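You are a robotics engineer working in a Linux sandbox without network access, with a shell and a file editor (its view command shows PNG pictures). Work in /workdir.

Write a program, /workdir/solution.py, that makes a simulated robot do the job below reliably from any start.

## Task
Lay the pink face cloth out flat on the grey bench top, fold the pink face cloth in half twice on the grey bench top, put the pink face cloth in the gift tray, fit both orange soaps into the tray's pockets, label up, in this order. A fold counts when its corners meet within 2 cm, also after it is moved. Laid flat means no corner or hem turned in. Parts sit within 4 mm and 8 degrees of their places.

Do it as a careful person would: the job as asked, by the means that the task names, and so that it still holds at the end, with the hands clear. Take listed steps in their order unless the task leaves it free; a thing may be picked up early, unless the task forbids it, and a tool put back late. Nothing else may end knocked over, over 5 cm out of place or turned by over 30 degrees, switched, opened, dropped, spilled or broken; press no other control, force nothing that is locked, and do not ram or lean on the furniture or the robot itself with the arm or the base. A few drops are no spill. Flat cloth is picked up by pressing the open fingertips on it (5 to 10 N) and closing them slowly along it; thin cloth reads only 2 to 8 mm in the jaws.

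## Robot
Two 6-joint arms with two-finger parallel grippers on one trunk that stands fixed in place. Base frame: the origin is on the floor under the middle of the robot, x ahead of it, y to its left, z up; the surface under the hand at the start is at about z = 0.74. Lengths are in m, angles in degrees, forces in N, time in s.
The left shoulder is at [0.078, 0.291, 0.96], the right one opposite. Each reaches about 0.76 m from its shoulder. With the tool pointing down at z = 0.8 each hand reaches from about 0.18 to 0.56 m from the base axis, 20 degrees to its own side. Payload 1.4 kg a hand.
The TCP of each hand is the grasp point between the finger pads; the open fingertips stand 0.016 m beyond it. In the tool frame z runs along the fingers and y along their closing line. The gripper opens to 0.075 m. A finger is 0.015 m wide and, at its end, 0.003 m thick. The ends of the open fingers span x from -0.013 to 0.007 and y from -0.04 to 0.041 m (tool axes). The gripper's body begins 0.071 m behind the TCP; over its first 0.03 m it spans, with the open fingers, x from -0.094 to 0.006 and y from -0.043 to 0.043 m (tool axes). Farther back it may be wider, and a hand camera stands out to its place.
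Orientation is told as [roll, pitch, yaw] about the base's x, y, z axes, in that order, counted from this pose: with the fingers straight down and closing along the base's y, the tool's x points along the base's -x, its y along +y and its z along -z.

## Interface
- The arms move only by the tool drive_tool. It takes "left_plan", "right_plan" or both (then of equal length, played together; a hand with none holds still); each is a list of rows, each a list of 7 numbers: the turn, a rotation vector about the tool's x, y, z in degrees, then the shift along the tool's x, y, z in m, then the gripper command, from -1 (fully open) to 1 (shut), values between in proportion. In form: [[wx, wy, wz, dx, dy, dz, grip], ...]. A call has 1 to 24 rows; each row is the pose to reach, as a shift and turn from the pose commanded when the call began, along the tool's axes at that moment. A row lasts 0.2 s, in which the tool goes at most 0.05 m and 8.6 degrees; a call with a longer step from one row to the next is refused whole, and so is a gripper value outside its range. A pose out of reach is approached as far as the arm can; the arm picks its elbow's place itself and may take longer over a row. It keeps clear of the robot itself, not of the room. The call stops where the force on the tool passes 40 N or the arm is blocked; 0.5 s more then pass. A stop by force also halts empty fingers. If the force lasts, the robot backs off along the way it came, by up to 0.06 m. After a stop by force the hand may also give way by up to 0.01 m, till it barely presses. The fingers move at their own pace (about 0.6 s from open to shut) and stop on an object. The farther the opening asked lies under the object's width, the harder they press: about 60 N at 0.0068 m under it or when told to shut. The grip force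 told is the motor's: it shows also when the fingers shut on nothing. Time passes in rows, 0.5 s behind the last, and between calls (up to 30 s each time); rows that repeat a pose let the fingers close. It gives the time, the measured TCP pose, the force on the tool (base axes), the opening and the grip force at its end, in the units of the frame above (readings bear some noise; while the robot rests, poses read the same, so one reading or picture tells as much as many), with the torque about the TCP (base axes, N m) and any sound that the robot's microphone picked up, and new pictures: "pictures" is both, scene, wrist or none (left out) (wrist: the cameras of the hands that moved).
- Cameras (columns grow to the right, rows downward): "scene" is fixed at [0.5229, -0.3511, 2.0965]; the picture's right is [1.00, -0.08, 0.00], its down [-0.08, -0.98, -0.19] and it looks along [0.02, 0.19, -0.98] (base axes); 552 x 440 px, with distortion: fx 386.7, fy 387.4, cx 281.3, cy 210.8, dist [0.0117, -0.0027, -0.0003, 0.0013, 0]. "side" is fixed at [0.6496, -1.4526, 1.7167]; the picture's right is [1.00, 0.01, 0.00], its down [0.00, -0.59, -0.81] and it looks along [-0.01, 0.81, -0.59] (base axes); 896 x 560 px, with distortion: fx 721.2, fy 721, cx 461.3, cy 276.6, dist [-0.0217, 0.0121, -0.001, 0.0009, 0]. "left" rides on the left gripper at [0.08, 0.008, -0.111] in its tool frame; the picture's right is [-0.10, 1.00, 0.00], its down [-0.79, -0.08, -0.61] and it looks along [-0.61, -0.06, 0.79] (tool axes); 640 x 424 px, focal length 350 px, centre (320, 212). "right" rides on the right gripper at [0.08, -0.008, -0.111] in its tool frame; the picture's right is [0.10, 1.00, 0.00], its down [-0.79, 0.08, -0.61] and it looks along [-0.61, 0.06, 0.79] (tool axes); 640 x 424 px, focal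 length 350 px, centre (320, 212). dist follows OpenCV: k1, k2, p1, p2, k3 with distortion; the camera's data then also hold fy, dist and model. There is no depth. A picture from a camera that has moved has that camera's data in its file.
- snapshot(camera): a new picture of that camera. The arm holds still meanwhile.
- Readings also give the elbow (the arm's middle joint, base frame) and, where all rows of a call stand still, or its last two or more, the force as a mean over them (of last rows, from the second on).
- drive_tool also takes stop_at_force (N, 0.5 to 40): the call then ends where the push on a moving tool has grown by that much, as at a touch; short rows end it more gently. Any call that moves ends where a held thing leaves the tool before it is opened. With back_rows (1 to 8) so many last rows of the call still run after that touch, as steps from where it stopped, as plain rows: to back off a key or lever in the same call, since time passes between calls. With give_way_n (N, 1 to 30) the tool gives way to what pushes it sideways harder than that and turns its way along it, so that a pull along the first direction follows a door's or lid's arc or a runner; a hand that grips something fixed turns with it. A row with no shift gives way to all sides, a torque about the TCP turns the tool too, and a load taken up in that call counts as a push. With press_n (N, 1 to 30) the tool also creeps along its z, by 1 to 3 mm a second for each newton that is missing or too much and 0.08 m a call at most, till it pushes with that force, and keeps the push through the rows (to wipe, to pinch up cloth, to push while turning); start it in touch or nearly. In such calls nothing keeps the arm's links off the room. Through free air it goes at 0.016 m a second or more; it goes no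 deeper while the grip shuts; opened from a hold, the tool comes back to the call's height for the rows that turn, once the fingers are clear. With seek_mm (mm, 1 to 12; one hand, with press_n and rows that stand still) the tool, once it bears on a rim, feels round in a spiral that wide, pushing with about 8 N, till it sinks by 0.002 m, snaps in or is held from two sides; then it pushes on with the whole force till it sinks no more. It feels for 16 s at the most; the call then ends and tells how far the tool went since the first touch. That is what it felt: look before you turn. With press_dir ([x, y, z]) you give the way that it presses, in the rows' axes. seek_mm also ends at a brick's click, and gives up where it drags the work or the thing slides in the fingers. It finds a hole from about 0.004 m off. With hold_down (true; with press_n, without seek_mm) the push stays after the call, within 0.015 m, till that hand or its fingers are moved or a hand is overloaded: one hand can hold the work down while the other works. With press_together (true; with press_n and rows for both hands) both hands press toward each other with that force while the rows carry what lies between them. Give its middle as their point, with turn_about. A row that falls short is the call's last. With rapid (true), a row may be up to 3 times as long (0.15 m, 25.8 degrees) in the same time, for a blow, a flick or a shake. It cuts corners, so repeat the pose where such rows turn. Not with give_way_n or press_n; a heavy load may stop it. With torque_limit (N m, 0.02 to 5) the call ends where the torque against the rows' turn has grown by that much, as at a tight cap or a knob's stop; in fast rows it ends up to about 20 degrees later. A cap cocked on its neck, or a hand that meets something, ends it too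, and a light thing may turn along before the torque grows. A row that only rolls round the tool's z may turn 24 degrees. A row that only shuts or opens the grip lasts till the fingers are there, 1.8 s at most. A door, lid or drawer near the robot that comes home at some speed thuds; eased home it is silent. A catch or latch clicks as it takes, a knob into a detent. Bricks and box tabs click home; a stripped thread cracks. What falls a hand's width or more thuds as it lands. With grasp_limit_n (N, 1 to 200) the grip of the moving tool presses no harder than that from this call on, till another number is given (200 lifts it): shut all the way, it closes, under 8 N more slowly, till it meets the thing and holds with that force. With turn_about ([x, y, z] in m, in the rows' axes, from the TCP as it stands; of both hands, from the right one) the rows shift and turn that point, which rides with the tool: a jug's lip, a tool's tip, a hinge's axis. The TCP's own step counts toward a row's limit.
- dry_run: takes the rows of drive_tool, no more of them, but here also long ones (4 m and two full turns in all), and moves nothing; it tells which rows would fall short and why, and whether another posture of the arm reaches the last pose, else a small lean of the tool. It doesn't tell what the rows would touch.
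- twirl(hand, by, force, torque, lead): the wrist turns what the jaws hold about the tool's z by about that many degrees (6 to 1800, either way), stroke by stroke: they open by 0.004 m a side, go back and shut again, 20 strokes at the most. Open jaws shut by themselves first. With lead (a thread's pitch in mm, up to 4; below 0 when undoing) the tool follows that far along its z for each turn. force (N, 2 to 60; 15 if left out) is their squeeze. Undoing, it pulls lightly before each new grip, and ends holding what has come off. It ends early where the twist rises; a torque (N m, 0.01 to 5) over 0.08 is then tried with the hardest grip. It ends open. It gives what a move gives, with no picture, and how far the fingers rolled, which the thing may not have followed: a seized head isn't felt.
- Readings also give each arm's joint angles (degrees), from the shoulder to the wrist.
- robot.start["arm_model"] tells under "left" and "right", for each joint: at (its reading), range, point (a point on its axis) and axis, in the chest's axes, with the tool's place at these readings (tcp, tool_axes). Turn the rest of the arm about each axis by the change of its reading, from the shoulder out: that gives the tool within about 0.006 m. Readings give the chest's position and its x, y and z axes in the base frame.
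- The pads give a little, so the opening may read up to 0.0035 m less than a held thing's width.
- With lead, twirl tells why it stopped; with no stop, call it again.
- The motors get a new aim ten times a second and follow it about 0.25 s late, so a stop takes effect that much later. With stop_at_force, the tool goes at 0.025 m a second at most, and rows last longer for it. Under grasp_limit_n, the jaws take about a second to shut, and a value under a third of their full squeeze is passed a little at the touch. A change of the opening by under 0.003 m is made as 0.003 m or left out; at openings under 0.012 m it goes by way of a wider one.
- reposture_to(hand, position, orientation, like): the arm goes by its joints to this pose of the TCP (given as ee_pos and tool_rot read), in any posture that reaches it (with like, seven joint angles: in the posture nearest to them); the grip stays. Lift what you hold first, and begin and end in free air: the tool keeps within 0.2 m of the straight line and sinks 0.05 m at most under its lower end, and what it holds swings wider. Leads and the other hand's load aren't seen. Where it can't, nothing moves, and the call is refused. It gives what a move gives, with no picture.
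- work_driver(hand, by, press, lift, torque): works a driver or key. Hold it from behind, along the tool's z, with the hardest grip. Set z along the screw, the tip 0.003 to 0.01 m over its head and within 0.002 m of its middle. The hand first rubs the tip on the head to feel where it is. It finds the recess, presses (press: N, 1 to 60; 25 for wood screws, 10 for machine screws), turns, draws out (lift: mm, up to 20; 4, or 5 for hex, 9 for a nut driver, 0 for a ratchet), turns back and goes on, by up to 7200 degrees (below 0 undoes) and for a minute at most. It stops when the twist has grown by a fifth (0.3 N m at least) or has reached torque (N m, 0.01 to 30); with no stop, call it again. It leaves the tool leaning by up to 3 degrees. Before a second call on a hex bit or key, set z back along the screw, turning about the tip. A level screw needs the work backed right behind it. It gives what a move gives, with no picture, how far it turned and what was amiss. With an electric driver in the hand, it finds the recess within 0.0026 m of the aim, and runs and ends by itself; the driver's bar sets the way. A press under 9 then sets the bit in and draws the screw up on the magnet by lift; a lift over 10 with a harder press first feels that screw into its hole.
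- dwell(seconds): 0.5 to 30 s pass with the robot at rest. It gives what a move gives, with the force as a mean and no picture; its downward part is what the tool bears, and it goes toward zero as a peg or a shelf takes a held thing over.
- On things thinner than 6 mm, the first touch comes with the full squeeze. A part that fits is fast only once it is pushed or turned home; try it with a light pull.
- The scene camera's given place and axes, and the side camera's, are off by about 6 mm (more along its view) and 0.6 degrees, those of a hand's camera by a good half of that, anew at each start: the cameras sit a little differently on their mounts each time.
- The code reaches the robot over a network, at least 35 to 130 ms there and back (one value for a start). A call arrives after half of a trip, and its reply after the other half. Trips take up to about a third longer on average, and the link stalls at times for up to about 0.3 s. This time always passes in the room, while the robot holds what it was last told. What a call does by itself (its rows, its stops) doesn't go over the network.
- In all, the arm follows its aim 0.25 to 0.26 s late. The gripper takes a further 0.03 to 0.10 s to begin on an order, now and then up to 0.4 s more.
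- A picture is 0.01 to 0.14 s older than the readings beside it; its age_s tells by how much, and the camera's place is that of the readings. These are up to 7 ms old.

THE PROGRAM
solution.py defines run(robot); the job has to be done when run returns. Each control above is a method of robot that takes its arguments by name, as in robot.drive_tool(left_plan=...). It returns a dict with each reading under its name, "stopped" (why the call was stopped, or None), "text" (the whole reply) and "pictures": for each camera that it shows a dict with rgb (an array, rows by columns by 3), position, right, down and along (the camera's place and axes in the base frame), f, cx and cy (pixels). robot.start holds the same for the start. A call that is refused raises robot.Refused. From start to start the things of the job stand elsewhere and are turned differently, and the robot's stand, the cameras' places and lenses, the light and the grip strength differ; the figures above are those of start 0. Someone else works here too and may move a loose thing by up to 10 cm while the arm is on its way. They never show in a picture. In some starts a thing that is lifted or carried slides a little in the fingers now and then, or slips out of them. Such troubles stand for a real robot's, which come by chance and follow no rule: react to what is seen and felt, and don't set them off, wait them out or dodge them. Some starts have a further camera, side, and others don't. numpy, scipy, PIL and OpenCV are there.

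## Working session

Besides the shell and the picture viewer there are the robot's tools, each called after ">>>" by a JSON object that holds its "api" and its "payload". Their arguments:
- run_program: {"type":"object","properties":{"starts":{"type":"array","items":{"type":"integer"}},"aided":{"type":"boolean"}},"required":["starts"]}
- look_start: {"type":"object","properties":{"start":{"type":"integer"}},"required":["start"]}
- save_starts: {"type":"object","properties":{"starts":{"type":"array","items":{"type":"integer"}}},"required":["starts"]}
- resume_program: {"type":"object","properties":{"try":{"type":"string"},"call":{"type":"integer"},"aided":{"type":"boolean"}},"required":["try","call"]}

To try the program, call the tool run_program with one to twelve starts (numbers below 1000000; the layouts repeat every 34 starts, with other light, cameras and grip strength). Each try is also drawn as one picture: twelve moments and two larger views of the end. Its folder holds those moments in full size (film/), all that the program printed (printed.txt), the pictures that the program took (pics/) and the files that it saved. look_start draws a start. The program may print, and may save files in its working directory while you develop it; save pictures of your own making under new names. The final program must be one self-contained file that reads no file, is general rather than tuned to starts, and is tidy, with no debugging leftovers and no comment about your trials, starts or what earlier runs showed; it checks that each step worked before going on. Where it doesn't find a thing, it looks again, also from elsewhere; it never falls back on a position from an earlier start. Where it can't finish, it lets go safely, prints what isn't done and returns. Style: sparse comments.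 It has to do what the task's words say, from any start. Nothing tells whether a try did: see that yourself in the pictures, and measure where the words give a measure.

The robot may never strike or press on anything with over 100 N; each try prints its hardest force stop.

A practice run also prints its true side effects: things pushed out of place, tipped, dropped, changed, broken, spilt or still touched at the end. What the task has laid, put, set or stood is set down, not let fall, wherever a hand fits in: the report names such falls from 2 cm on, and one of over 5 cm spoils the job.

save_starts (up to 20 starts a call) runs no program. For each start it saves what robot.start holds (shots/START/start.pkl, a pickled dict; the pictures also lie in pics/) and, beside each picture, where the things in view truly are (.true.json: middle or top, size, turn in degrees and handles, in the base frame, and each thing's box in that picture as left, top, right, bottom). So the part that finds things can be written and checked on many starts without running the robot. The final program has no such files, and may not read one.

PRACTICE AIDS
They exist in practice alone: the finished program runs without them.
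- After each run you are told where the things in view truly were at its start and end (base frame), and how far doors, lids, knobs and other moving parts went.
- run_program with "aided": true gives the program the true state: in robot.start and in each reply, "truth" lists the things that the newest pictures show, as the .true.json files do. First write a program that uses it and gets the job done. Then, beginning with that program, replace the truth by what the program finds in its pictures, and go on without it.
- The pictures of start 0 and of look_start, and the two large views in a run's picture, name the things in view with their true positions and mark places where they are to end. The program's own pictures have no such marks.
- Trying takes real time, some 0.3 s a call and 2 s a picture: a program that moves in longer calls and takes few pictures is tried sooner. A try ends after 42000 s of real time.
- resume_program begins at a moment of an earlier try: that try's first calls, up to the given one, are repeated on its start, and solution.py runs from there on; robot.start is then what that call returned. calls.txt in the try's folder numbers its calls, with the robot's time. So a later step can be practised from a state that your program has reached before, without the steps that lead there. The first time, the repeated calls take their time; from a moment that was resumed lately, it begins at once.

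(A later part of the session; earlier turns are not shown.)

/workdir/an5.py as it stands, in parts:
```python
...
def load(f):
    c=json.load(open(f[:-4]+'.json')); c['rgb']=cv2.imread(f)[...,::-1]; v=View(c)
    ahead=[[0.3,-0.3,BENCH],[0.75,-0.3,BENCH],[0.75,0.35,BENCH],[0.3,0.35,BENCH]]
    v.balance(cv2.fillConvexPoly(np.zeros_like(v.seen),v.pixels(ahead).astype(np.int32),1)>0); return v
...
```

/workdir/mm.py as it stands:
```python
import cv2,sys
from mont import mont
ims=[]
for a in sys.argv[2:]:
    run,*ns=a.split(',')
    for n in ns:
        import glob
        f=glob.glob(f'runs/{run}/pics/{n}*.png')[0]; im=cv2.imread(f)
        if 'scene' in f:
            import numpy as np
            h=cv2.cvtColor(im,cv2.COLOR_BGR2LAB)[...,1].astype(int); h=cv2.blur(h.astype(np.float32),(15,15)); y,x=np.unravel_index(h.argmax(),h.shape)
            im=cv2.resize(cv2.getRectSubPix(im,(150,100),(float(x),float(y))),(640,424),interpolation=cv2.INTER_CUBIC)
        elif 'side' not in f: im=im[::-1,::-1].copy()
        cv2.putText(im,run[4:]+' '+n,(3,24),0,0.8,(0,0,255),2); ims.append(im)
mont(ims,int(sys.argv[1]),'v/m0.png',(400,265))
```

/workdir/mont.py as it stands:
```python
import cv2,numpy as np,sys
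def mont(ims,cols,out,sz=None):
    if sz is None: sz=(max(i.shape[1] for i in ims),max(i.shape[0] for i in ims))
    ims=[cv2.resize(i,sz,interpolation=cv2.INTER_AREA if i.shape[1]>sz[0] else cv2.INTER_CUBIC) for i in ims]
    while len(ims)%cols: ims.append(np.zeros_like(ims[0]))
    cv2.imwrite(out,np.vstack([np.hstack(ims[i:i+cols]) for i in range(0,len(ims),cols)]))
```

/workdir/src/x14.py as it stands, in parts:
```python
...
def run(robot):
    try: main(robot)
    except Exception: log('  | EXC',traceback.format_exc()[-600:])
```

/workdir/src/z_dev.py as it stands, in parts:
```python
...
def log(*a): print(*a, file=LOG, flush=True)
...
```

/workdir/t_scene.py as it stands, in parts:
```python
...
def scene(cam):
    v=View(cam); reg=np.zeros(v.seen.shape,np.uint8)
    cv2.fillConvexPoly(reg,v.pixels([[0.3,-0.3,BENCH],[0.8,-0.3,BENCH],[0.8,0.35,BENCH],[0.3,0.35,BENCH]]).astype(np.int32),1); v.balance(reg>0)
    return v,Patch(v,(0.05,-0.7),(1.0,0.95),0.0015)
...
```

View /workdir/v/m0.png

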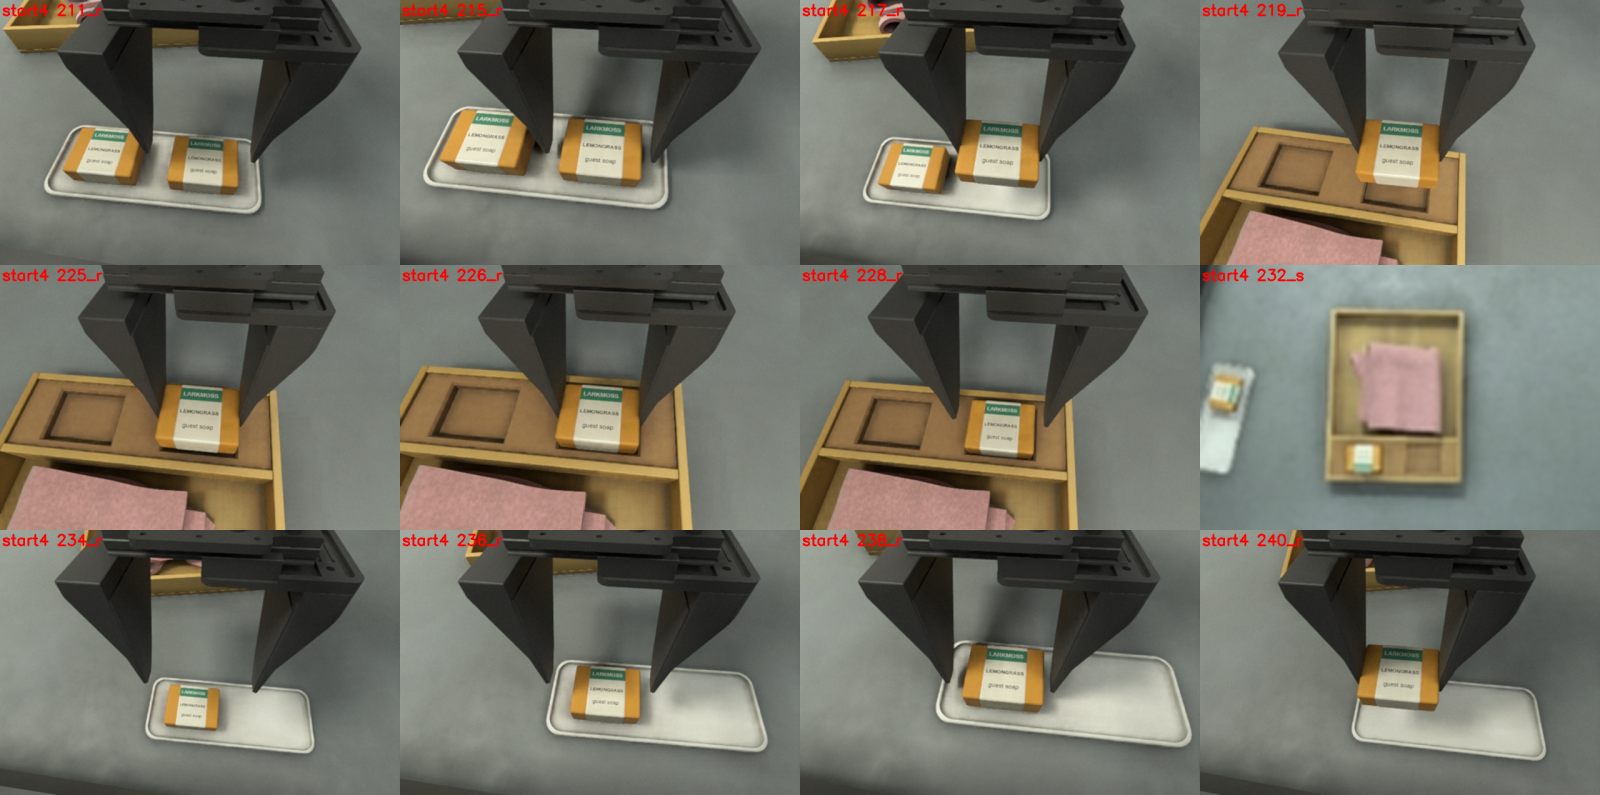

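```bash
cd /workdir; ls runs/028_start4/pics/*.png | sed 's/.*\///' | tr '\n' ' ' | cut -c1-2000; echo; python3 - <<'E'
import glob,subprocess
fs=[f.split('/')[-1][:5] for f in sorted(glob.glob('runs/028_start4/pics/*.png'))]
fs=[f for f in fs if 160<=int(f[:3])<=204 and f[4]!='l'][-16:]
subprocess.run(['python3','mm.py','4','028_start4,'+','.join(fs)])
E
```

```text
000_left.png 000_right.png 000_scene.png 000_side.png 003_scene.png 005_left.png 011_left.png 024_scene.png 028_left.png 028_right.png 031_left.png 031_right.png 040_side.png 048_scene.png 052_left.png 052_right.png 056_left.png 056_right.png 062_left.png 062_right.png 065_left.png 065_right.png 066_scene.png 068_left.png 068_right.png 074_left.png 074_right.png 077_left.png 077_right.png 081_left.png 081_right.png 083_left.png 083_right.png 088_scene.png 092_left.png 092_right.png 094_left.png 100_left.png 104_left.png 110_left.png 113_left.png 120_left.png 123_left.png 123_right.png 129_left.png 129_right.png 133_left.png 133_right.png 137_left.png 137_right.png 140_left.png 142_left.png 144_left.png 149_scene.png 152_right.png 154_right.png 158_right.png 160_right.png 165_right.png 171_right.png 175_right.png 178_right.png 180_right.png 182_right.png 183_side.png 185_right.png 188_right.png 190_right.png 192_right.png 196_scene.png 198_right.png 200_right.png 204_scene.png 206_right.png 211_right.png 215_right.png 217_right.png 219_right.png 225_right.png 226_right.png 228_right.png 232_scene.png 234_right.png 236_right.png 238_right.png 240_right.png 242_right.png 248_right.png 253_right.png 254_right.png 257_right.png 
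```

View /workdir/v/m0.png

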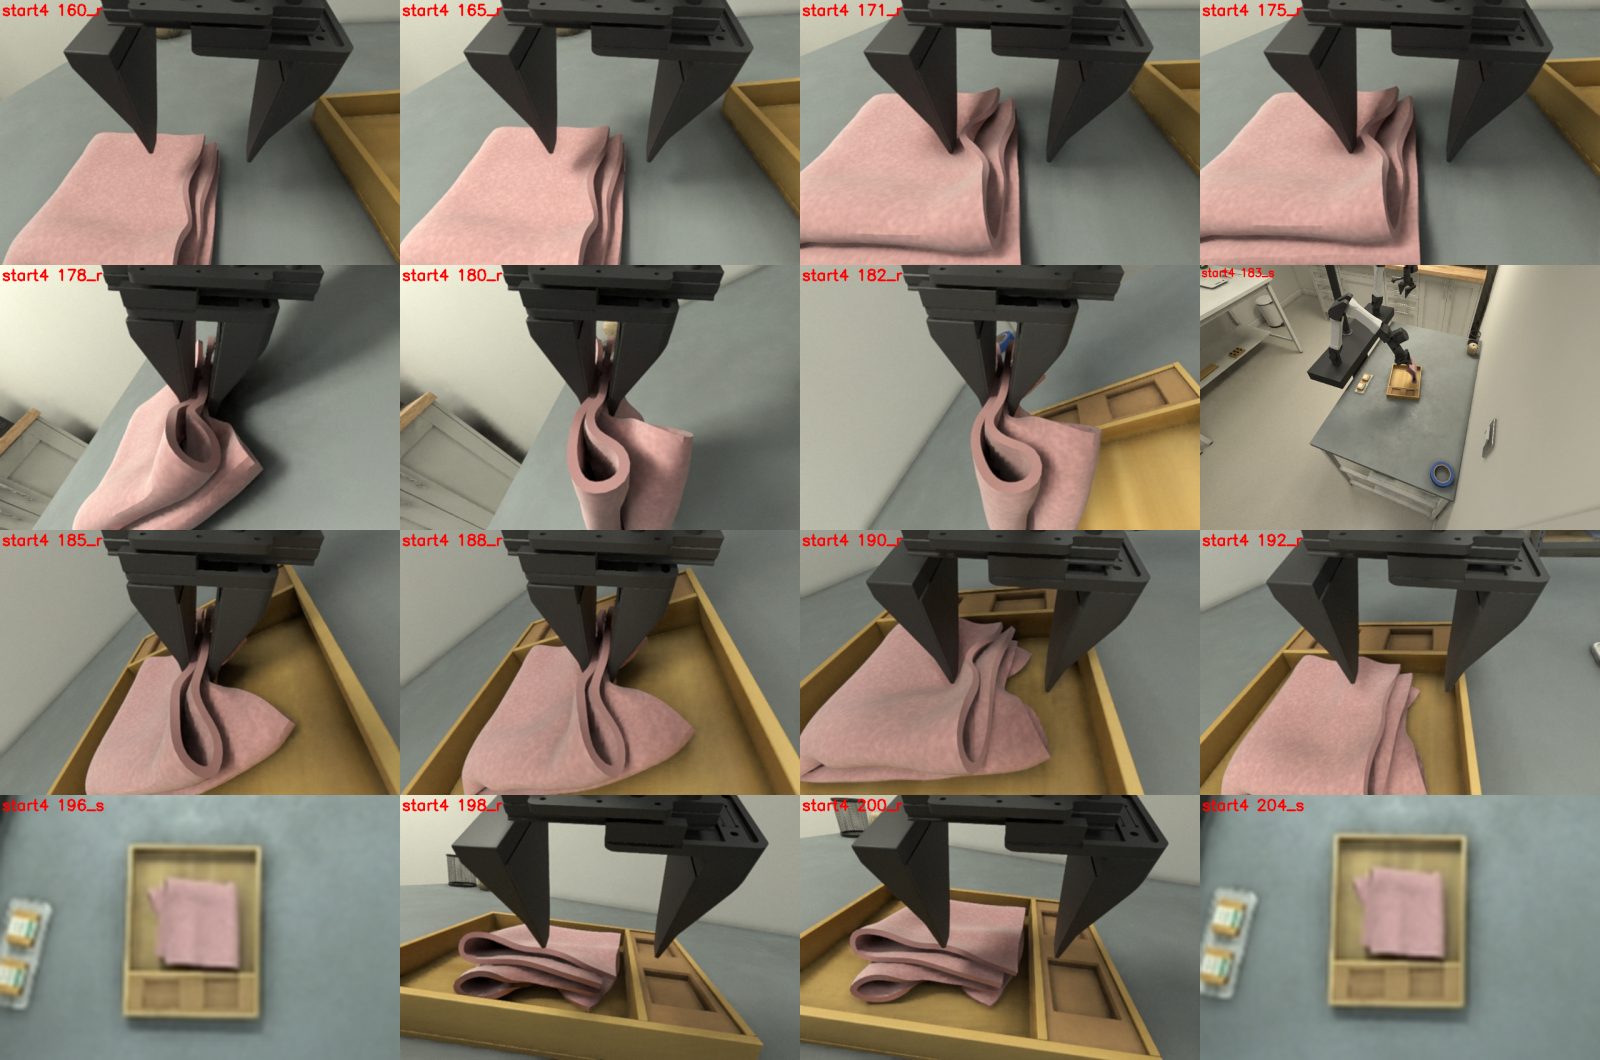

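```bash
cd /workdir; for d in runs/040_*; do echo == $d; awk '/^FOLD1/{f=1} /^ST fold1/{print; f=0} f' $d/log.txt | grep -E "sight|BITE|ST fold1|gauge" | awk '/BITE/{g=1} g' | sed 's/  sight //; s/\. / /g; s/\.\]/]/g; s/  */ /g' | cut -c1-60 | tr '\n' '|' ; echo; done
```

```text
== runs/040_start0
BITE l gauged 31 true 46 r gauged 30 true 20|left [-14 11] [-14 13] 0.96|right [2 6] [-7 18] 0.95|left [1 2] [-28 24] 0.92|right [ 0 -1] [-5 24] 0.97|left [ 1 -2] [-27 26] 0.94|right [ 0 -1] [-5 23] 0.98|ST fold1 B-A[2, -4] C-D[8, -7] z [3, 14, 16, 3] A [452, 21] |
== runs/040_start1

== runs/040_start11
BITE l gauged 26 true 17 r gauged 31 true 24|left [-7 10] [ 3 -2] 0.98|right [12 7] [-3 7] 0.95|left [ 0 -4] [-4 8] 0.97|right [-3 -4] [ 9 14] 0.98|left [1 1] [-4 4] 0.98|right [-1 -2] [ 6 10] 0.98|ST fold1 B-A[3, -8] C-D[3, -8] z [3, 15, 17, 3] A [462, 13] |
== runs/040_start13
BITE l gauged 22 true 32 r gauged 30 true 23|left [-5 -4] [-1 -7] 0.97|right [ -7 -14] [-2 -5] 0.96|left [0 1] [ -6 -11] 0.97|right [2 2] [ -9 -19] 0.96|left [-1 3] [ -6 -10] 0.99|right [2 2] [ -7 -17] 0.97|ST fold1 B-A[-11, -18] C-D[14, -25] z [3, 13, 6, 3] A [469, |
== runs/040_start14
BITE l gauged 24 true 15 r gauged 29 true 24|left [-4 1] [9 3] 0.98|right [-1 1] [11 10] 0.96|left [-1 2] [5 4] 0.99|right [-1 -2] [10 11] 0.97|left [-2 2] [4 6] 0.99|right [-1 0] [9 9] 0.98|ST fold1 B-A[-7, -11] C-D[8, -14] z [3, 14, 14, 3] A [471, 4|
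== runs/040_start16
BITE l gauged 25 true 28 r gauged 28 true 20|left [-6 2] [ 3 -14] 0.98|right [ 6 -5] [ 1 -1] 0.94|left [2 0] [ -3 -12] 0.98|right [-2 -1] [ 7 -6] 0.98|left [3 1] [ -1 -12] 0.98|right [ 0 -2] [ 5 -7] 0.98|ST fold1 B-A[0, -10] C-D[3, -14] z [3, 11, 12, 4] A [469, -3|
== runs/040_start17
BITE l gauged 38 true 23 r gauged 32 true 18|left [3 2] [ 7 -7] 0.98|right [24 2] [-8 9] 0.98|left [-1 3] [10 -5] 0.97|right [-2 3] [16 11] 0.96|left [-1 1] [ 9 -2] 0.98|right [-1 -3] [14 14] 0.97|ST fold1 B-A[-9, -7] C-D[-5, -10] z [3, 15, 16, 3] A [495, -|
== runs/040_start20
BITE l gauged 26 true 20 r gauged 32 true 27|left [ 3 52] [7 3] 0.99|right [19 16] [12 14] 0.94|left [ 0 -39] [10 55] 0.99|right [ -2 -36] [31 30] 1.0|left [-1 -2] [10 16] 0.97|right [-5 18] [29 -6] 0.97|ST fold1 B-A[10, -8] C-D[29, -14] z [3, 20, 5, 4] A [462, 80|
== runs/040_start21
BITE l gauged 32 true 19 r gauged 27 true 30|left [-3 1] [-12 -6] 0.97|right [-16 -6] [-19 -12] 0.94|left [-1 -2] [-15 -5] 0.96|right [4 3] [-35 -18] 0.96|left [1 0] [-16 -7] 0.97|right [ 3 -1] [-31 -15] 0.96|ST fold1 B-A[-5, -10] C-D[1, -11] z [3, 14, 17, 4] A [449, -|
== runs/040_start23
BITE l gauged 25 true 28 r gauged 17 true 40|left [-3 18] [ 3 -27] 0.93|right [28 49] [24 13] 0.91|left [-6 11] [ 0 -9] 0.93|right [ -5 -27] [52 62] 0.85|left [-2 9] [-6 2] 0.86|right [-2 4] [47 35] 0.92|ST fold1 B-A[19, 6] C-D[20, 1] z [3, 3, 6, 3] A [520, -77] D|
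== runs/040_start6
BITE l gauged 32 true 41 r gauged 33 true 16|left [-23 15] [ -7 -17] 0.95|right [13 9] [-15 -7] 0.94|left [2 0] [-30 -2] 0.9|right [ 1 -1] [-2 2] 0.97|left [ 3 -1] [-28 -2] 0.93|right [-1 -3] [-1 1] 0.98|ST fold1 B-A[-6, -4] C-D[-7, -6] z [3, 13, 17, 3] A [471, -5|
== runs/040_start7
BITE l gauged 26 true 16 r gauged 21 true 24|left [ 5 20] [-5 -7] 0.98|right [2 3] [1 0] 0.97|left [ -1 -12] [-0 13] 0.96|right [ 0 -2] [3 3] 0.98|left [-1 0] [-1 1] 0.97|right [ 0 -1] [3 1] 0.98|ST fold1 B-A[4, -8] C-D[21, -10] z [3, 11, 5, 3] A [458, 49]|
```

```bash
cd /workdir; for d in runs/040_*; do echo == $d; tac $d/log.txt | awk '/^ST fold2/&&!s{f=1;s=1} f{print} /^FOLD2/{if(f)exit}' | tac | grep -E "sight|ST fold2|gauge|NOTE" | sed 's/  sight left//; s/\. / /g; s/\.\]/]/g; s/  */ /g' | cut -c1-60 | tr '\n' '|' ; echo; done
```

```text
== runs/040_start0
 [0 0] [-14 13] 0.95| [ 1 -2] [-14 13] 0.94| [ 2 -1] [-13 11] 0.91| gauge l in=-1.5 side=-2.7 level=3.3| [ 6 21] [-11 10] 0.98| [ 8 -3] [-12 31] 0.98| [ 4 -1] [-12 27] 0.97|ST fold2 B[2, -5] C[5, -7] D[-4, 8] max=17 z [3, 8, 19, 25] |
== runs/040_start1

== runs/040_start11
 [-2 1] [ 3 -2] 0.96| [-1 1] [ 1 -1] 0.95| [0 0] [0 0] 0.91| gauge l in=-2.5 side=-0.8 level=3.2| [-4 3] [0 0] 0.99| [-6 -1] [-0 3] 0.98| [-6 -1] [-0 2] 0.98|ST fold2 B[3, -7] C[16, -11] D[8, 2] max=19 z [3, 8, 15, 28]|
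== runs/040_start13
 [3 0] [ 0 -7] 0.91| [-2 0] [ 3 -7] 0.91| [-15 0] [ 1 -7] 0.84| gauge l in=-1.5 side=14.7 level=4.6|NOTE again| [-5 0] [-10 -9] 0.89| gauge l in=-2.0 side=5.8 level=4.5| [-4 13] [-15 -9] 0.94| [-2 -1] [-16 4] 0.94| [-2 0] [-16 4] 0.95|ST fold2 B[-11, -16] C[13, -3] D[6, 7] max=29 z [3, 5, 11, 2|
== runs/040_start14
 [-5 3] [9 3] 0.94| [0 1] [4 6] 0.92| [-12 -3] [4 7] 0.9| gauge l in=-1.2 side=7.8 level=3.1| [ 9 10] [-8 4] 0.98| [10 -2] [-8 14] 0.98| [10 -1] [-8 13] 0.98|ST fold2 B[-8, -10] C[12, -13] D[6, -3] max=19 z [3, 7, 9, 2|
== runs/040_start16
 [2 1] [ -9 -12] 0.97| [-4 1] [ -7 -11] 0.96| [-1 -1] [-11 -10] 0.92| gauge l in=0.4 side=0.0 level=2.9| [ 5 18] [-12 -11] 0.98| [ 6 -1] [-12 7] 0.97| [7 1] [-12 6] 0.98|ST fold2 B[-1, -10] C[-1, -12] D[-8, 3] max=17 z [3, 8, 16, |
== runs/040_start17
 [2 6] [ 7 -7] 0.97| [-2 2] [ 9 -1] 0.96| [ 0 -1] [7 1] 0.92| gauge l in=-0.8 side=2.5 level=2.7| [-8 5] [ 7 -0] 0.97| [-7 -2] [7 6] 0.98| [-6 -1] [7 4] 0.98|ST fold2 B[-8, -7] C[5, -6] D[8, 3] max=20 z [3, 10, 19, 26]|
== runs/040_start20
 [-3 5] [7 3] 0.9| [ 1 -2] [4 8] 0.88| [-7 0] [5 6] 0.8| gauge l in=-1.8 side=8.1 level=3.2| [15 -2] [-2 6] 0.94| [14 -5] [-2 6] 0.95| [14 -3] [-2 2] 0.95|ST fold2 B[7, -11] C[11, -9] D[-19, -6] max=31 z [3, 9, 18, |
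== runs/040_start21
 [7 0] [-16 -6] 0.97| [-4 1] [-9 -6] 0.96| [-3 0] [-13 -5] 0.95| gauge l in=-1.9 side=2.4 level=3.4| [4 4] [-16 -5] 0.98| [-1 -1] [-17 -1] 0.97| [-2 0] [-17 -2] 0.97|ST fold2 B[-4, -7] C[12, -7] D[9, 7] max=19 z [3, 9, 18, 20]|
== runs/040_start23
 [-8 2] [ 3 -27] 0.98| [-4 1] [ -5 -25] 0.97| [ 0 -1] [ -9 -24] 0.95| gauge l in=-3.8 side=1.0 level=1.2| [ 7 15] [ -9 -25] 0.93| [9 2] [-12 -12] 0.92| [7 1] [-12 -12] 0.9|ST fold2 B[22, 5] C[34, -1] D[16, 16] max=34 z [3, 3, 4, 25]|
== runs/040_start6
 [-2 8] [ -7 -17] 0.97| [0 0] [-9 -9] 0.96| [-1 2] [-9 -9] 0.93| gauge l in=3.8 side=1.7 level=1.4| [ 9 24] [-10 -7] 0.98| [13 1] [-13 15] 0.97| [15 1] [-13 14] 0.98|ST fold2 B[-4, 0] C[-13, -12] D[-4, 7] max=21 z [3, 9, 19, 2|
== runs/040_start7
 [0 3] [-5 -7] 0.92| [-2 1] [-5 -4] 0.92| [-4 -2] [-7 -3] 0.83| gauge l in=-1.2 side=4.1 level=4.0| [8 0] [-11 -5] 0.98| [ 4 -2] [-11 -4] 0.97| [ 2 -1] [-11 -6] 0.98|ST fold2 B[6, -10] C[19, -16] D[7, 5] max=25 z [3, 8, 10, 25|
```

```bash
cd /workdir; for n in 1 6 0 13; do d=runs/040_start$n; echo == $d; awk '/^FOLD1/{exit} {print}' $d/log.txt | grep -E "^(LOOK|LAY|PULL|NOTE)|holds|pinch " | sed 's/oc=.*//; s/ p=.* w=/ w=/' | cut -c1-110 | tr '\n' '|' | sed 's/LOOK/\nLOOK/g'; echo; done; cat sm.sh; cat tl.py | head -30
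```

```text
== runs/040_start1

LOOK t=3/9 area=0.43 angles=[110, 134, 101, 81] open=0.4 top=0.791 |  holds [] []|PULL left [0.406 0.189] [0.31 0.03]|  pinch   t=20 l w=0.005 ff=10.0|
LOOK t=30/168 area=0.82 angles=[98, 113, 104] open=0.79 top=0.781 |  holds [] [30]|PULL left [0.311 0.027] [0.28 0.27]|  pinch   t=48 l w=0.0047 ff=16.8|
LOOK t=58/350 area=0.61 angles=[92, 92, 104, 98] open=0.59 top=0.768 |  holds [59, 72, 73, 106] [53, 60]|LAY edge rapid [0.28 0.29] [0.38 0.05]|  pinch   t=74 l w=0.0083 ff=27.3|  pinch   t=74 r w=0.004 ff=54.1|NOTE doubled|
LOOK t=83/468 area=0.58 angles=[104, 100, 106, 100] open=0.56 top=0.772 |  holds [92, 105] [84, 86]|LAY edge rapid [0.3  0.29] [0.39 0.05]|  pinch   t=97 l w=0.0068 ff=23.3|  pinch   t=97 r w=0.004 ff=54.3|NOTE doubled|
LOOK t=105/581 area=0.57 angles=[101, 103, 88, 109] open=0.56 top=0.773 |  holds [90, 103] [76, 84]|LAY edge rapid [0.32 0.3 ] [0.4  0.05]|  pinch   t=120 l w=0.0065 ff=22.1|  pinch   t=120 r w=0.004 ff=53.7|NOTE doubled|
LOOK t=129/694 area=0.57 angles=[105, 78, 98, 96] open=0.56 top=0.774 |  holds [73, 85, 88, 102] [65, 79, 83]|LAY edge rapid [0.31 0.26] [0.41 0.05]|  pinch   t=145 l w=0.0061 ff=19.5|  pinch   t=145 r w=0.005 ff=11.7|
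LOOK t=168/1030 area=0.76 angles=[102, 100, 92, 80] open=0.75 top=0.778 |  holds [27, 38] [16, 23, 48]|LAY edge rapid [0.32 0.29] [0.34 0.03]|  pinch   t=182 l w=0.0086 ff=27.9|  pinch   t=182 r w=0.005 ff=53.9|NOTE doubled|
LOOK t=190/1161 area=0.75 angles=[97, 100, 93, 85] open=0.74 top=0.768 |  holds [47, 59] [10, 43, 56]|LAY edge rapid [0.34 0.29] [0.36 0.03]|  pinch   t=206 l w=0.0079 ff=23.2|  pinch   t=206 r w=0.0072 ff=21.8|NOTE doubled|
== runs/040_start6

LOOK t=3/10 area=0.38 angles=[100, 123, 110, 95, 126] open=0.38 top=0.791 |  holds [] []|PULL left [0.43  0.259] [0.28 0.19]|  pinch   t=19 l w=0.0049 ff=11.7|
LOOK t=38/242 area=0.78 angles=[95, 92, 97] open=0.78 top=0.768 |  holds [51, 62, 101] [18, 47]|LAY corner rapid [0.27 0.19] [0.5  0.08]|  pinch   t=63 l w=0.005 ff=10.9|  pinch   t=63 r w=0.0068 ff=17.6|NOTE doubled|
LOOK t=73/470 area=0.77 angles=[86, 91, 93] open=0.77 top=0.767 |  holds [81, 90, 129] [47, 73]|LAY corner rapid [0.27 0.19] [0.5  0.09]|  pinch   t=99 l w=0.0056 ff=9.8|  pinch   t=99 r w=0.0065 ff=23.6|NOTE doubled|
LOOK t=109/704 area=0.77 angles=[88, 92, 140, 94] open=0.76 top=0.767 |  holds [121] [100, 101]|PULL left [0.507 0.088] [0.46 0.02]|  pinch   t=127 l w=0.005 ff=15.8|
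LOOK t=137/874 area=0.80 angles=[97, 96, 89] open=0.8 top=0.769 |  holds [38, 53, 65, 96] [29, 49]|LAY edge rapid [0.26 0.18] [0.45 0.02]|  pinch   t=157 l w=0.0043 ff=14.3|  pinch   t=157 r w=0.0049 ff=10.7|
LOOK t=178/1119 area=1.01 angles=[93, 92, 99, 95] open=1.0 top=0.749 |
== runs/040_start0

LOOK t=3/10 area=0.44 angles=[107, 131, 99, 74] open=0.41 top=0.791 |  holds [] []|PULL left [0.505 0.21 ] [0.28  0.281]|  pinch   t=22 l w=0.0043 ff=15.7|
LOOK t=32/182 area=0.73 angles=[97, 94, 138, 66] open=0.73 top=0.766 |  holds [22, 35, 55, 89] [14, 41]|LAY edge rapid [0.27 0.3 ] [0.42 0.09]|  pinch   t=46 l w=0.0077 ff=24.5|  pinch   t=46 r w=0.0041 ff=17.7|NOTE doubled|
LOOK t=56/289 area=0.73 angles=[98, 101, 138, 85] open=0.71 top=0.766 |  holds [59, 71, 80, 112] [49, 63]|LAY edge rapid [0.29 0.31] [0.43 0.09]|  pinch   t=72 l w=0.0039 ff=60.0|  pinch   t=72 r w=0.0035 ff=59.7|
LOOK t=94/551 area=1.01 angles=[96, 97, 89, 101] open=1.0 top=0.748 |
== runs/040_start13

LOOK t=3/8 area=0.43 angles=[102, 127, 98, 78] open=0.41 top=0.791 |  holds [] []|PULL left [0.497 0.326] [0.28  0.219]|  pinch   t=20 l w=0.0053 ff=8.9|
LOOK t=29/163 area=0.80 angles=[95, 91, 94] open=0.78 top=0.767 |  holds [] [20, 40]|PULL left [0.51  0.124] [0.46  0.049]|  pinch   t=48 l w=0.0011 ff=4.1|
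LOOK t=72/411 area=0.80 angles=[95, 94, 93] open=0.78 top=0.766 |  holds [] [23, 53]|PULL left [0.509 0.124] [0.46  0.049]|  pinch   t=86 l w=0.0042 ff=53.8|
LOOK t=96/525 area=0.81 angles=[89, 96, 129, 95] open=0.8 top=0.768 |  holds [26, 40, 61, 93] [17, 46]|LAY edge rapid [0.26 0.22] [0.45 0.05]|  pinch   t=116 l w=0.005 ff=12.6|  pinch   t=116 r w=0.0039 ff=54.1|
LOOK t=134/736 area=1.02 angles=[96, 92, 91, 99] open=1.0 top=0.749 |
r=$1; shift
for n in "$@"; do echo == $n $(grep -h "^LOOK\|^PULL\|^LAY" runs/${r}_start$n/log.txt | sed 's/LOOK t=\([0-9]*\).*area=\([0-9.]*\).*/\2/; s/PULL.*/P/; s/LAY \(.\).*/L\1/' | tr '\n' ' '); grep -h "^VAR\|^ST \|  |\|None\|Failed\|off centre\|^NOTE${X}" runs/${r}_start$n/log.txt | grep -v "^ST views" | sed 's/np.float64//g' | tr -d "'" | cut -c1-${W:-170}; done
import json
def things(f):
    t=json.load(open(f)); return t if isinstance(t,list) else t['things']
```

```bash
cd /workdir; python3 - <<'E'
import glob,subprocess
a=[]
for n,k in ((1,9),(6,4),(0,3)):
    fs=[f.split('/')[-1][:5] for f in sorted(glob.glob(f'runs/040_start{n}/pics/*scene.png'))][1:k+1]
    a.append(f'040_start{n},'+','.join(fs))
subprocess.run(['python3','mm.py','4']+a)
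E
grep -h "^LOOK" runs/040_start1/log.txt | sed 's/.*oc=//'
```

```text
[[0.512, 0.242, 0.743], [0.402, 0.179, 0.75], [0.48, 0.116, 0.748], [0.617, 0.178, 0.743]]
[[0.411, 0.195, 0.743], [0.309, 0.018, 0.749], [0.563, 0.001, 0.743], [0.569, 0.18, 0.743]]
[[0.385, 0.229, 0.748], [0.28, 0.28, 0.757], [0.38, 0.041, 0.743], [0.547, 0.164, 0.743]]
[[0.389, 0.221, 0.744], [0.302, 0.288, 0.763], [0.393, 0.042, 0.744], [0.541, 0.158, 0.744]]
[[0.398, 0.22, 0.745], [0.321, 0.293, 0.768], [0.403, 0.044, 0.744], [0.55, 0.155, 0.744]]
[[0.406, 0.221, 0.744], [0.338, 0.297, 0.771], [0.407, 0.044, 0.743], [0.558, 0.152, 0.744]]
[[0.464, 0.341, 0.745], [0.41, 0.269, 0.75], [0.341, 0.018, 0.778], [0.564, 0.094, 0.743]]
[[0.487, 0.338, 0.745], [0.428, 0.268, 0.75], [0.371, 0.01, 0.768], [0.569, 0.084, 0.743]]
```

View /workdir/v/m0.png

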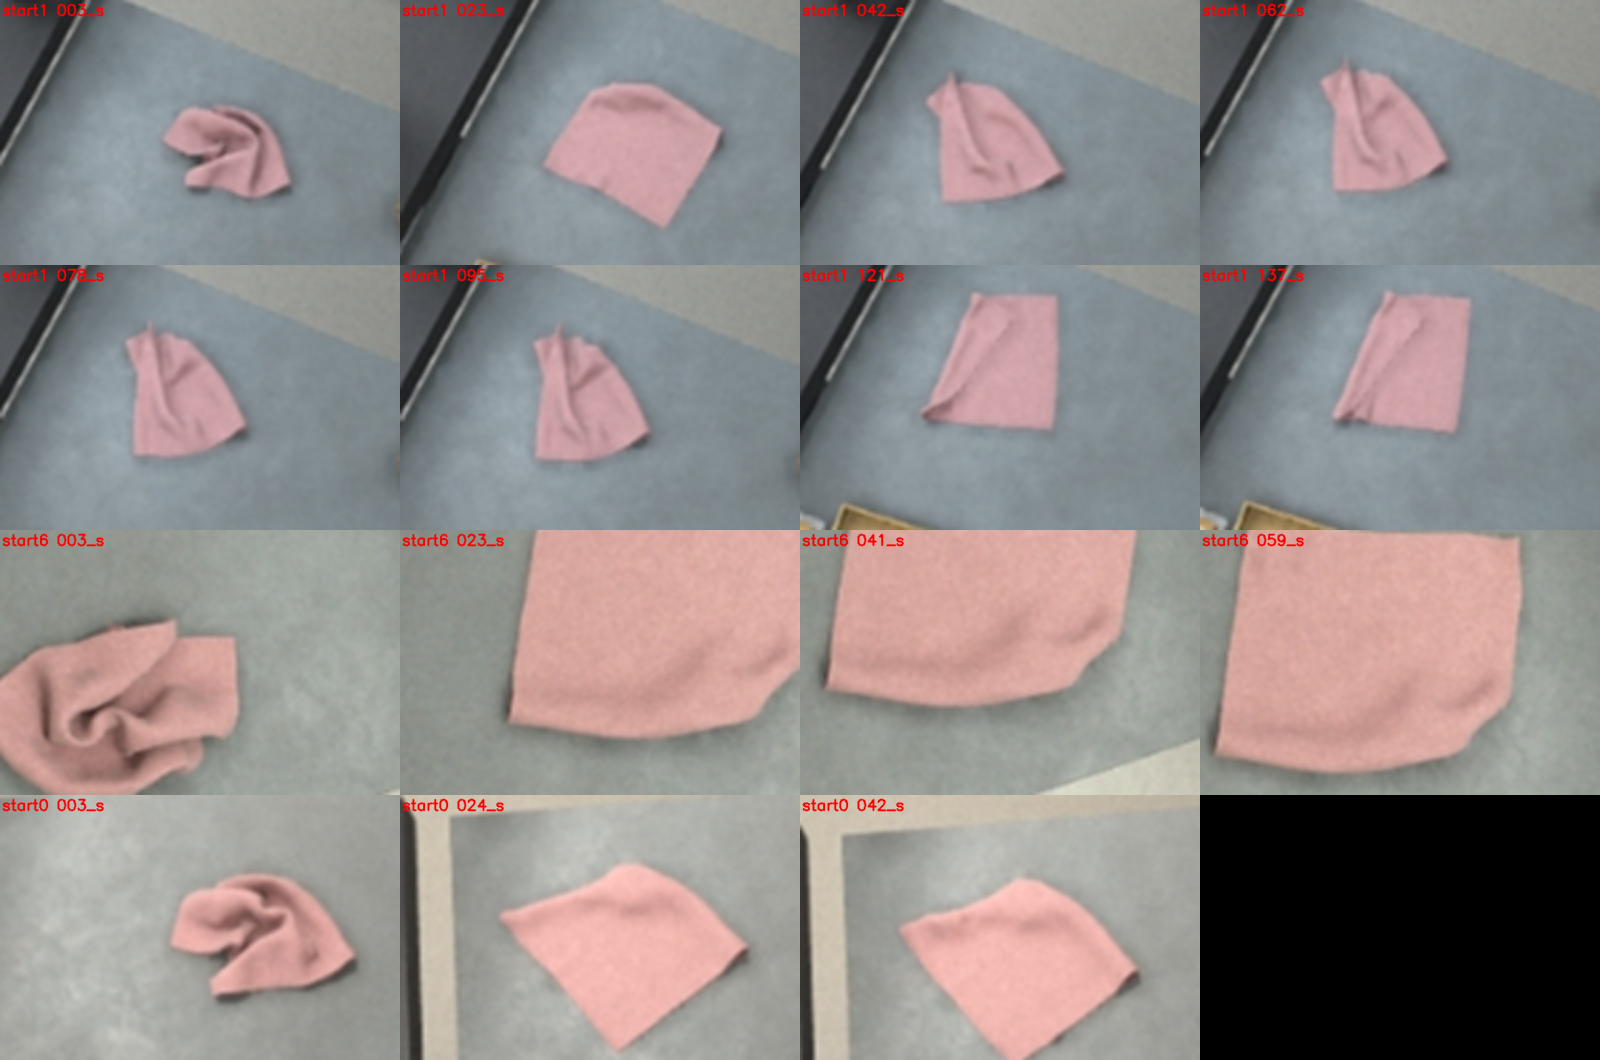

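```bash
cd /workdir; python3 - <<'E'
import glob,re
rows=[]
for f in sorted(glob.glob('runs/03[2-9]_*/log.txt')+glob.glob('runs/040_*/log.txt')+glob.glob('runs/02[6-8]_*/log.txt')):
    t=open(f).read()
    for m in re.finditer(r'^LAY (\w+).*?^LOOK[^\n]*area=([\d.]+)',t,re.S|re.M):
        b=m.group(0)
        g=lambda tag,h:re.findall(tag+r' +t=\d+ '+h+r' .*?w=([\d.]+) ff=([\d.]+)',b)
        P=[g('pinch',h) for h in 'lr']; C=[g('carry',h) for h in 'lr']
        if all(P) and all(C):
            rows.append((max(float(c[0][0]) for c in C),f[5:-8],m.group(1)[0],[p[0] for p in P],[c[0] for c in C],m.group(2)))
rows.sort()
for r in rows:
    if r[0]>0.0041 or float(r[-1])<0.97: print(r[1],r[2],' '.join(f'{float(w)*1000:.1f}/{float(f):.0f}' for w,f in r[3]),'->',' '.join(f'{float(w)*1000:.1f}/{float(f):.0f}' for w,f in r[4]),r[5])
print(len(rows),sum(float(r[-1])>=0.97 for r in rows))
E
```

```text
028_start19 e 4.0/14 4.2/54 -> 4.0/14 4.2/54 1.02
028_start12 e 2.7/53 4.4/10 -> 2.7/53 4.3/8 1.01
040_start16 e 3.9/54 4.3/19 -> 3.9/54 4.3/19 1.02
040_start21 c 4.0/58 4.7/19 -> 3.6/58 4.3/18 0.99
026_start12 e 3.9/53 4.8/15 -> 3.9/53 4.4/15 1.01
028_start5 e 4.0/56 4.4/14 -> 3.8/56 4.4/14 1.03
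039_start12 e 4.1/53 4.4/16 -> 4.1/53 4.4/16 1.01
039_start22 e 4.4/58 3.8/58 -> 4.4/58 3.6/58 1.00
026_start10 e 4.5/14 3.7/51 -> 4.5/14 3.7/51 1.03
040_start14 e 3.7/58 4.8/17 -> 3.7/58 4.5/14 1.02
040_start20 e 4.8/55 4.2/54 -> 4.5/55 4.2/55 0.82
026_start2 c 5.0/13 4.2/50 -> 4.6/12 4.2/50 0.97
026_start22 c 4.9/16 4.4/15 -> 4.6/13 4.4/15 0.98
026_start8 e 4.0/58 4.4/16 -> 4.0/57 4.6/16 1.04
028_start22 e 4.7/16 3.4/15 -> 4.6/16 3.2/15 1.00
038_start19 e 4.6/14 4.3/54 -> 4.6/15 4.3/54 1.02
039_start2 c 5.0/14 4.2/50 -> 4.6/12 4.2/50 0.97
040_start17 e 4.6/17 5.1/15 -> 4.6/17 4.6/13 1.01
026_start33 c 4.9/13 4.2/52 -> 4.7/12 4.2/52 0.98
040_start1 e 6.1/20 5.0/12 -> 4.3/54 4.7/10 0.76
026_start3 e 4.0/6 4.8/52 -> 3.8/5 4.8/52 1.00
028_start2 c 5.0/12 3.8/50 -> 4.8/11 3.8/50 0.97
028_start3 e 4.8/11 4.2/52 -> 4.8/11 3.8/52 1.02
028_start9 c 5.1/14 4.2/52 -> 4.8/13 4.2/52 0.97
040_start20 e 4.2/55 4.8/14 -> 3.9/55 4.8/13 1.01
028_start8 e 4.9/16 4.4/20 -> 4.9/16 4.4/20 1.04
040_start6 e 4.3/14 4.9/11 -> 4.1/12 4.9/10 1.01
040_start13 e 5.0/13 3.9/54 -> 5.0/13 3.9/54 1.02
028_start22 e 6.7/21 8.0/27 -> 6.5/21 7.6/25 0.94
45 42
```

```bash
cd /workdir; ls runs/028_start4 runs/040_start0; tail -5 runs/028_start4/calls.txt | cut -c1-200; python3 - <<'E'
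import glob,re,numpy as np
# look for things that moved on their own: tray/soap places in SURVEY lines and big first sights
for f in sorted(glob.glob('runs/0[23]*_*/log.txt')+glob.glob('runs/040_*/log.txt')):
    t=open(f).read()
    n=len(re.findall(r'sight \w+ None',t))
    if n: print(f[5:-8],n,end=' | ')
E
cat bt.py
```

```text
runs/028_start4:
calls.txt
film
film.png
log.txt
pics
printed.txt
shots.json
solution.py

runs/040_start0:
calls.txt
film
film.png
log.txt
pics
printed.txt
shots.json
solution.py
view_packL_219.pkl
view_packL_267.pkl
view_packR_184.pkl
view_tray_316.pkl
227 310.5 s drive_tool
228 312.1 s drive_tool
229 314.1 s drive_tool
230 314.2 s dry_run
231 319.4 s drive_tool
026_start12 2 | 026_start26 7 | 026_start3 1 | 026_start4 1 | 028_start12 4 | 028_start3 1 | 028_start33 1 | 028_start4 1 | 028_start5 1 | 039_start12 2 | 039_start3 1 | 040_start13 1 | 040_start17 1 | 040_start23 3 | import pickle,time,sys,numpy as np
G={}; exec(open('solution.py').read(),G); globals().update({k:v for k,v in G.items() if not k.startswith('__')})
defaults()
for n in range(34):
    st=pickle.load(open(f'shots/{n}/start.pkl','rb')); import json
    t=[t for t in json.load(open(f'shots/{n}/pics/000_scene.true.json'))['things'] if t['name']=='wooden gift tray'][0]
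    job=Cloth(None); job.tray=level_pose(t['centre'],0.772,t['yaw']); job.near[1]=np.clip(points_of(job.tray, CUBE * TRAY)[:, 1].max() + 0.2, 0.15, 0.26)
    t0=time.time()
    try:
        c,w=job.berth(); dt=time.time()-t0; p=job.stow_plan(c-0.028*w+0.012*left_of(w),w)
        end,trail=job.landing(job.tray,p[2],(0.1,-0.012)); b=end-base_of('right')[:2]
        print(n,t['centre'][:2],c.round(2),round(bearing(w)),'cost',round(p[0]),'side',round(wrap(yaw_of(p[1])-bearing(w))),'pitch',round(pitch_of(p[1])),'trail',round(bearing(trail)),'rel',round(wrap(bearing(trail)-bearing(b))),'r',round(norm(b),2),f'{dt:.1f}s')
    except Exception as e: print(n,repr(e))
```

```bash
cd /workdir; python3 - <<'E'
import json,numpy as np,cv2,math
ims=[]
for n in range(34):
    T=json.load(open(f'shots/{n}/pics/000_scene.true.json'))['things']
    im=np.full((260,260,3),255,np.uint8)
    P=lambda p:(int(130-p[1]*180),int(230-p[0]*180))
    for t in T:
        c=t.get('centre') or t.get('top'); s=t.get('size')
        if c is None or s is None or c[2]<0.6: continue
        a=math.radians(t.get('yaw',0)); R=np.array([[math.cos(a),-math.sin(a)],[math.sin(a),math.cos(a)]])
        pts=np.array([[1,1],[1,-1],[-1,-1],[-1,1]])*np.array(s[:2])/2@R.T+c[:2]
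        col={'wooden gift tray':(0,120,200),'pink face cloth':(180,100,255)}.get(t['name'],(0,160,255) if 'soap' in t['name'] else (90,90,90))
        cv2.polylines(im,[np.array([P(p) for p in pts],np.int32)],True,col,1)
        if t['name']=='wooden gift tray':
            cv2.line(im,P(np.array([0.069,0.1])@R.T+c[:2]),P(np.array([0.069,-0.1])@R.T+c[:2]),col,2)
    cv2.circle(im,P((0.06,-0.3)),4,(0,0,0),-1); cv2.circle(im,P((0.06,0.3)),4,(0,0,0),-1); cv2.putText(im,str(n),(3,20),0,0.7,(0,0,0),2); ims.append(im[40:250])
    if n==0: print([(t['name'],t.get('size')) for t in T])
ims+= [np.full_like(ims[0],255)]*2
cv2.imwrite('v/m0.png',np.vstack([np.hstack(ims[i*6:i*6+6]) for i in range(6)]))
E
```

```text
[('pink face cloth', None), ('grey bench top', [1.18, 0.78]), ('gift tray', [0.194, 0.194]), ('wooden gift tray', [0.268, 0.206, 0.032]), ('lemongrass guest soap', [0.052, 0.04, 0.02]), ('lemongrass guest soap', [0.052, 0.04, 0.02]), ('white soap tray', [0.17, 0.066, 0.008])]
```

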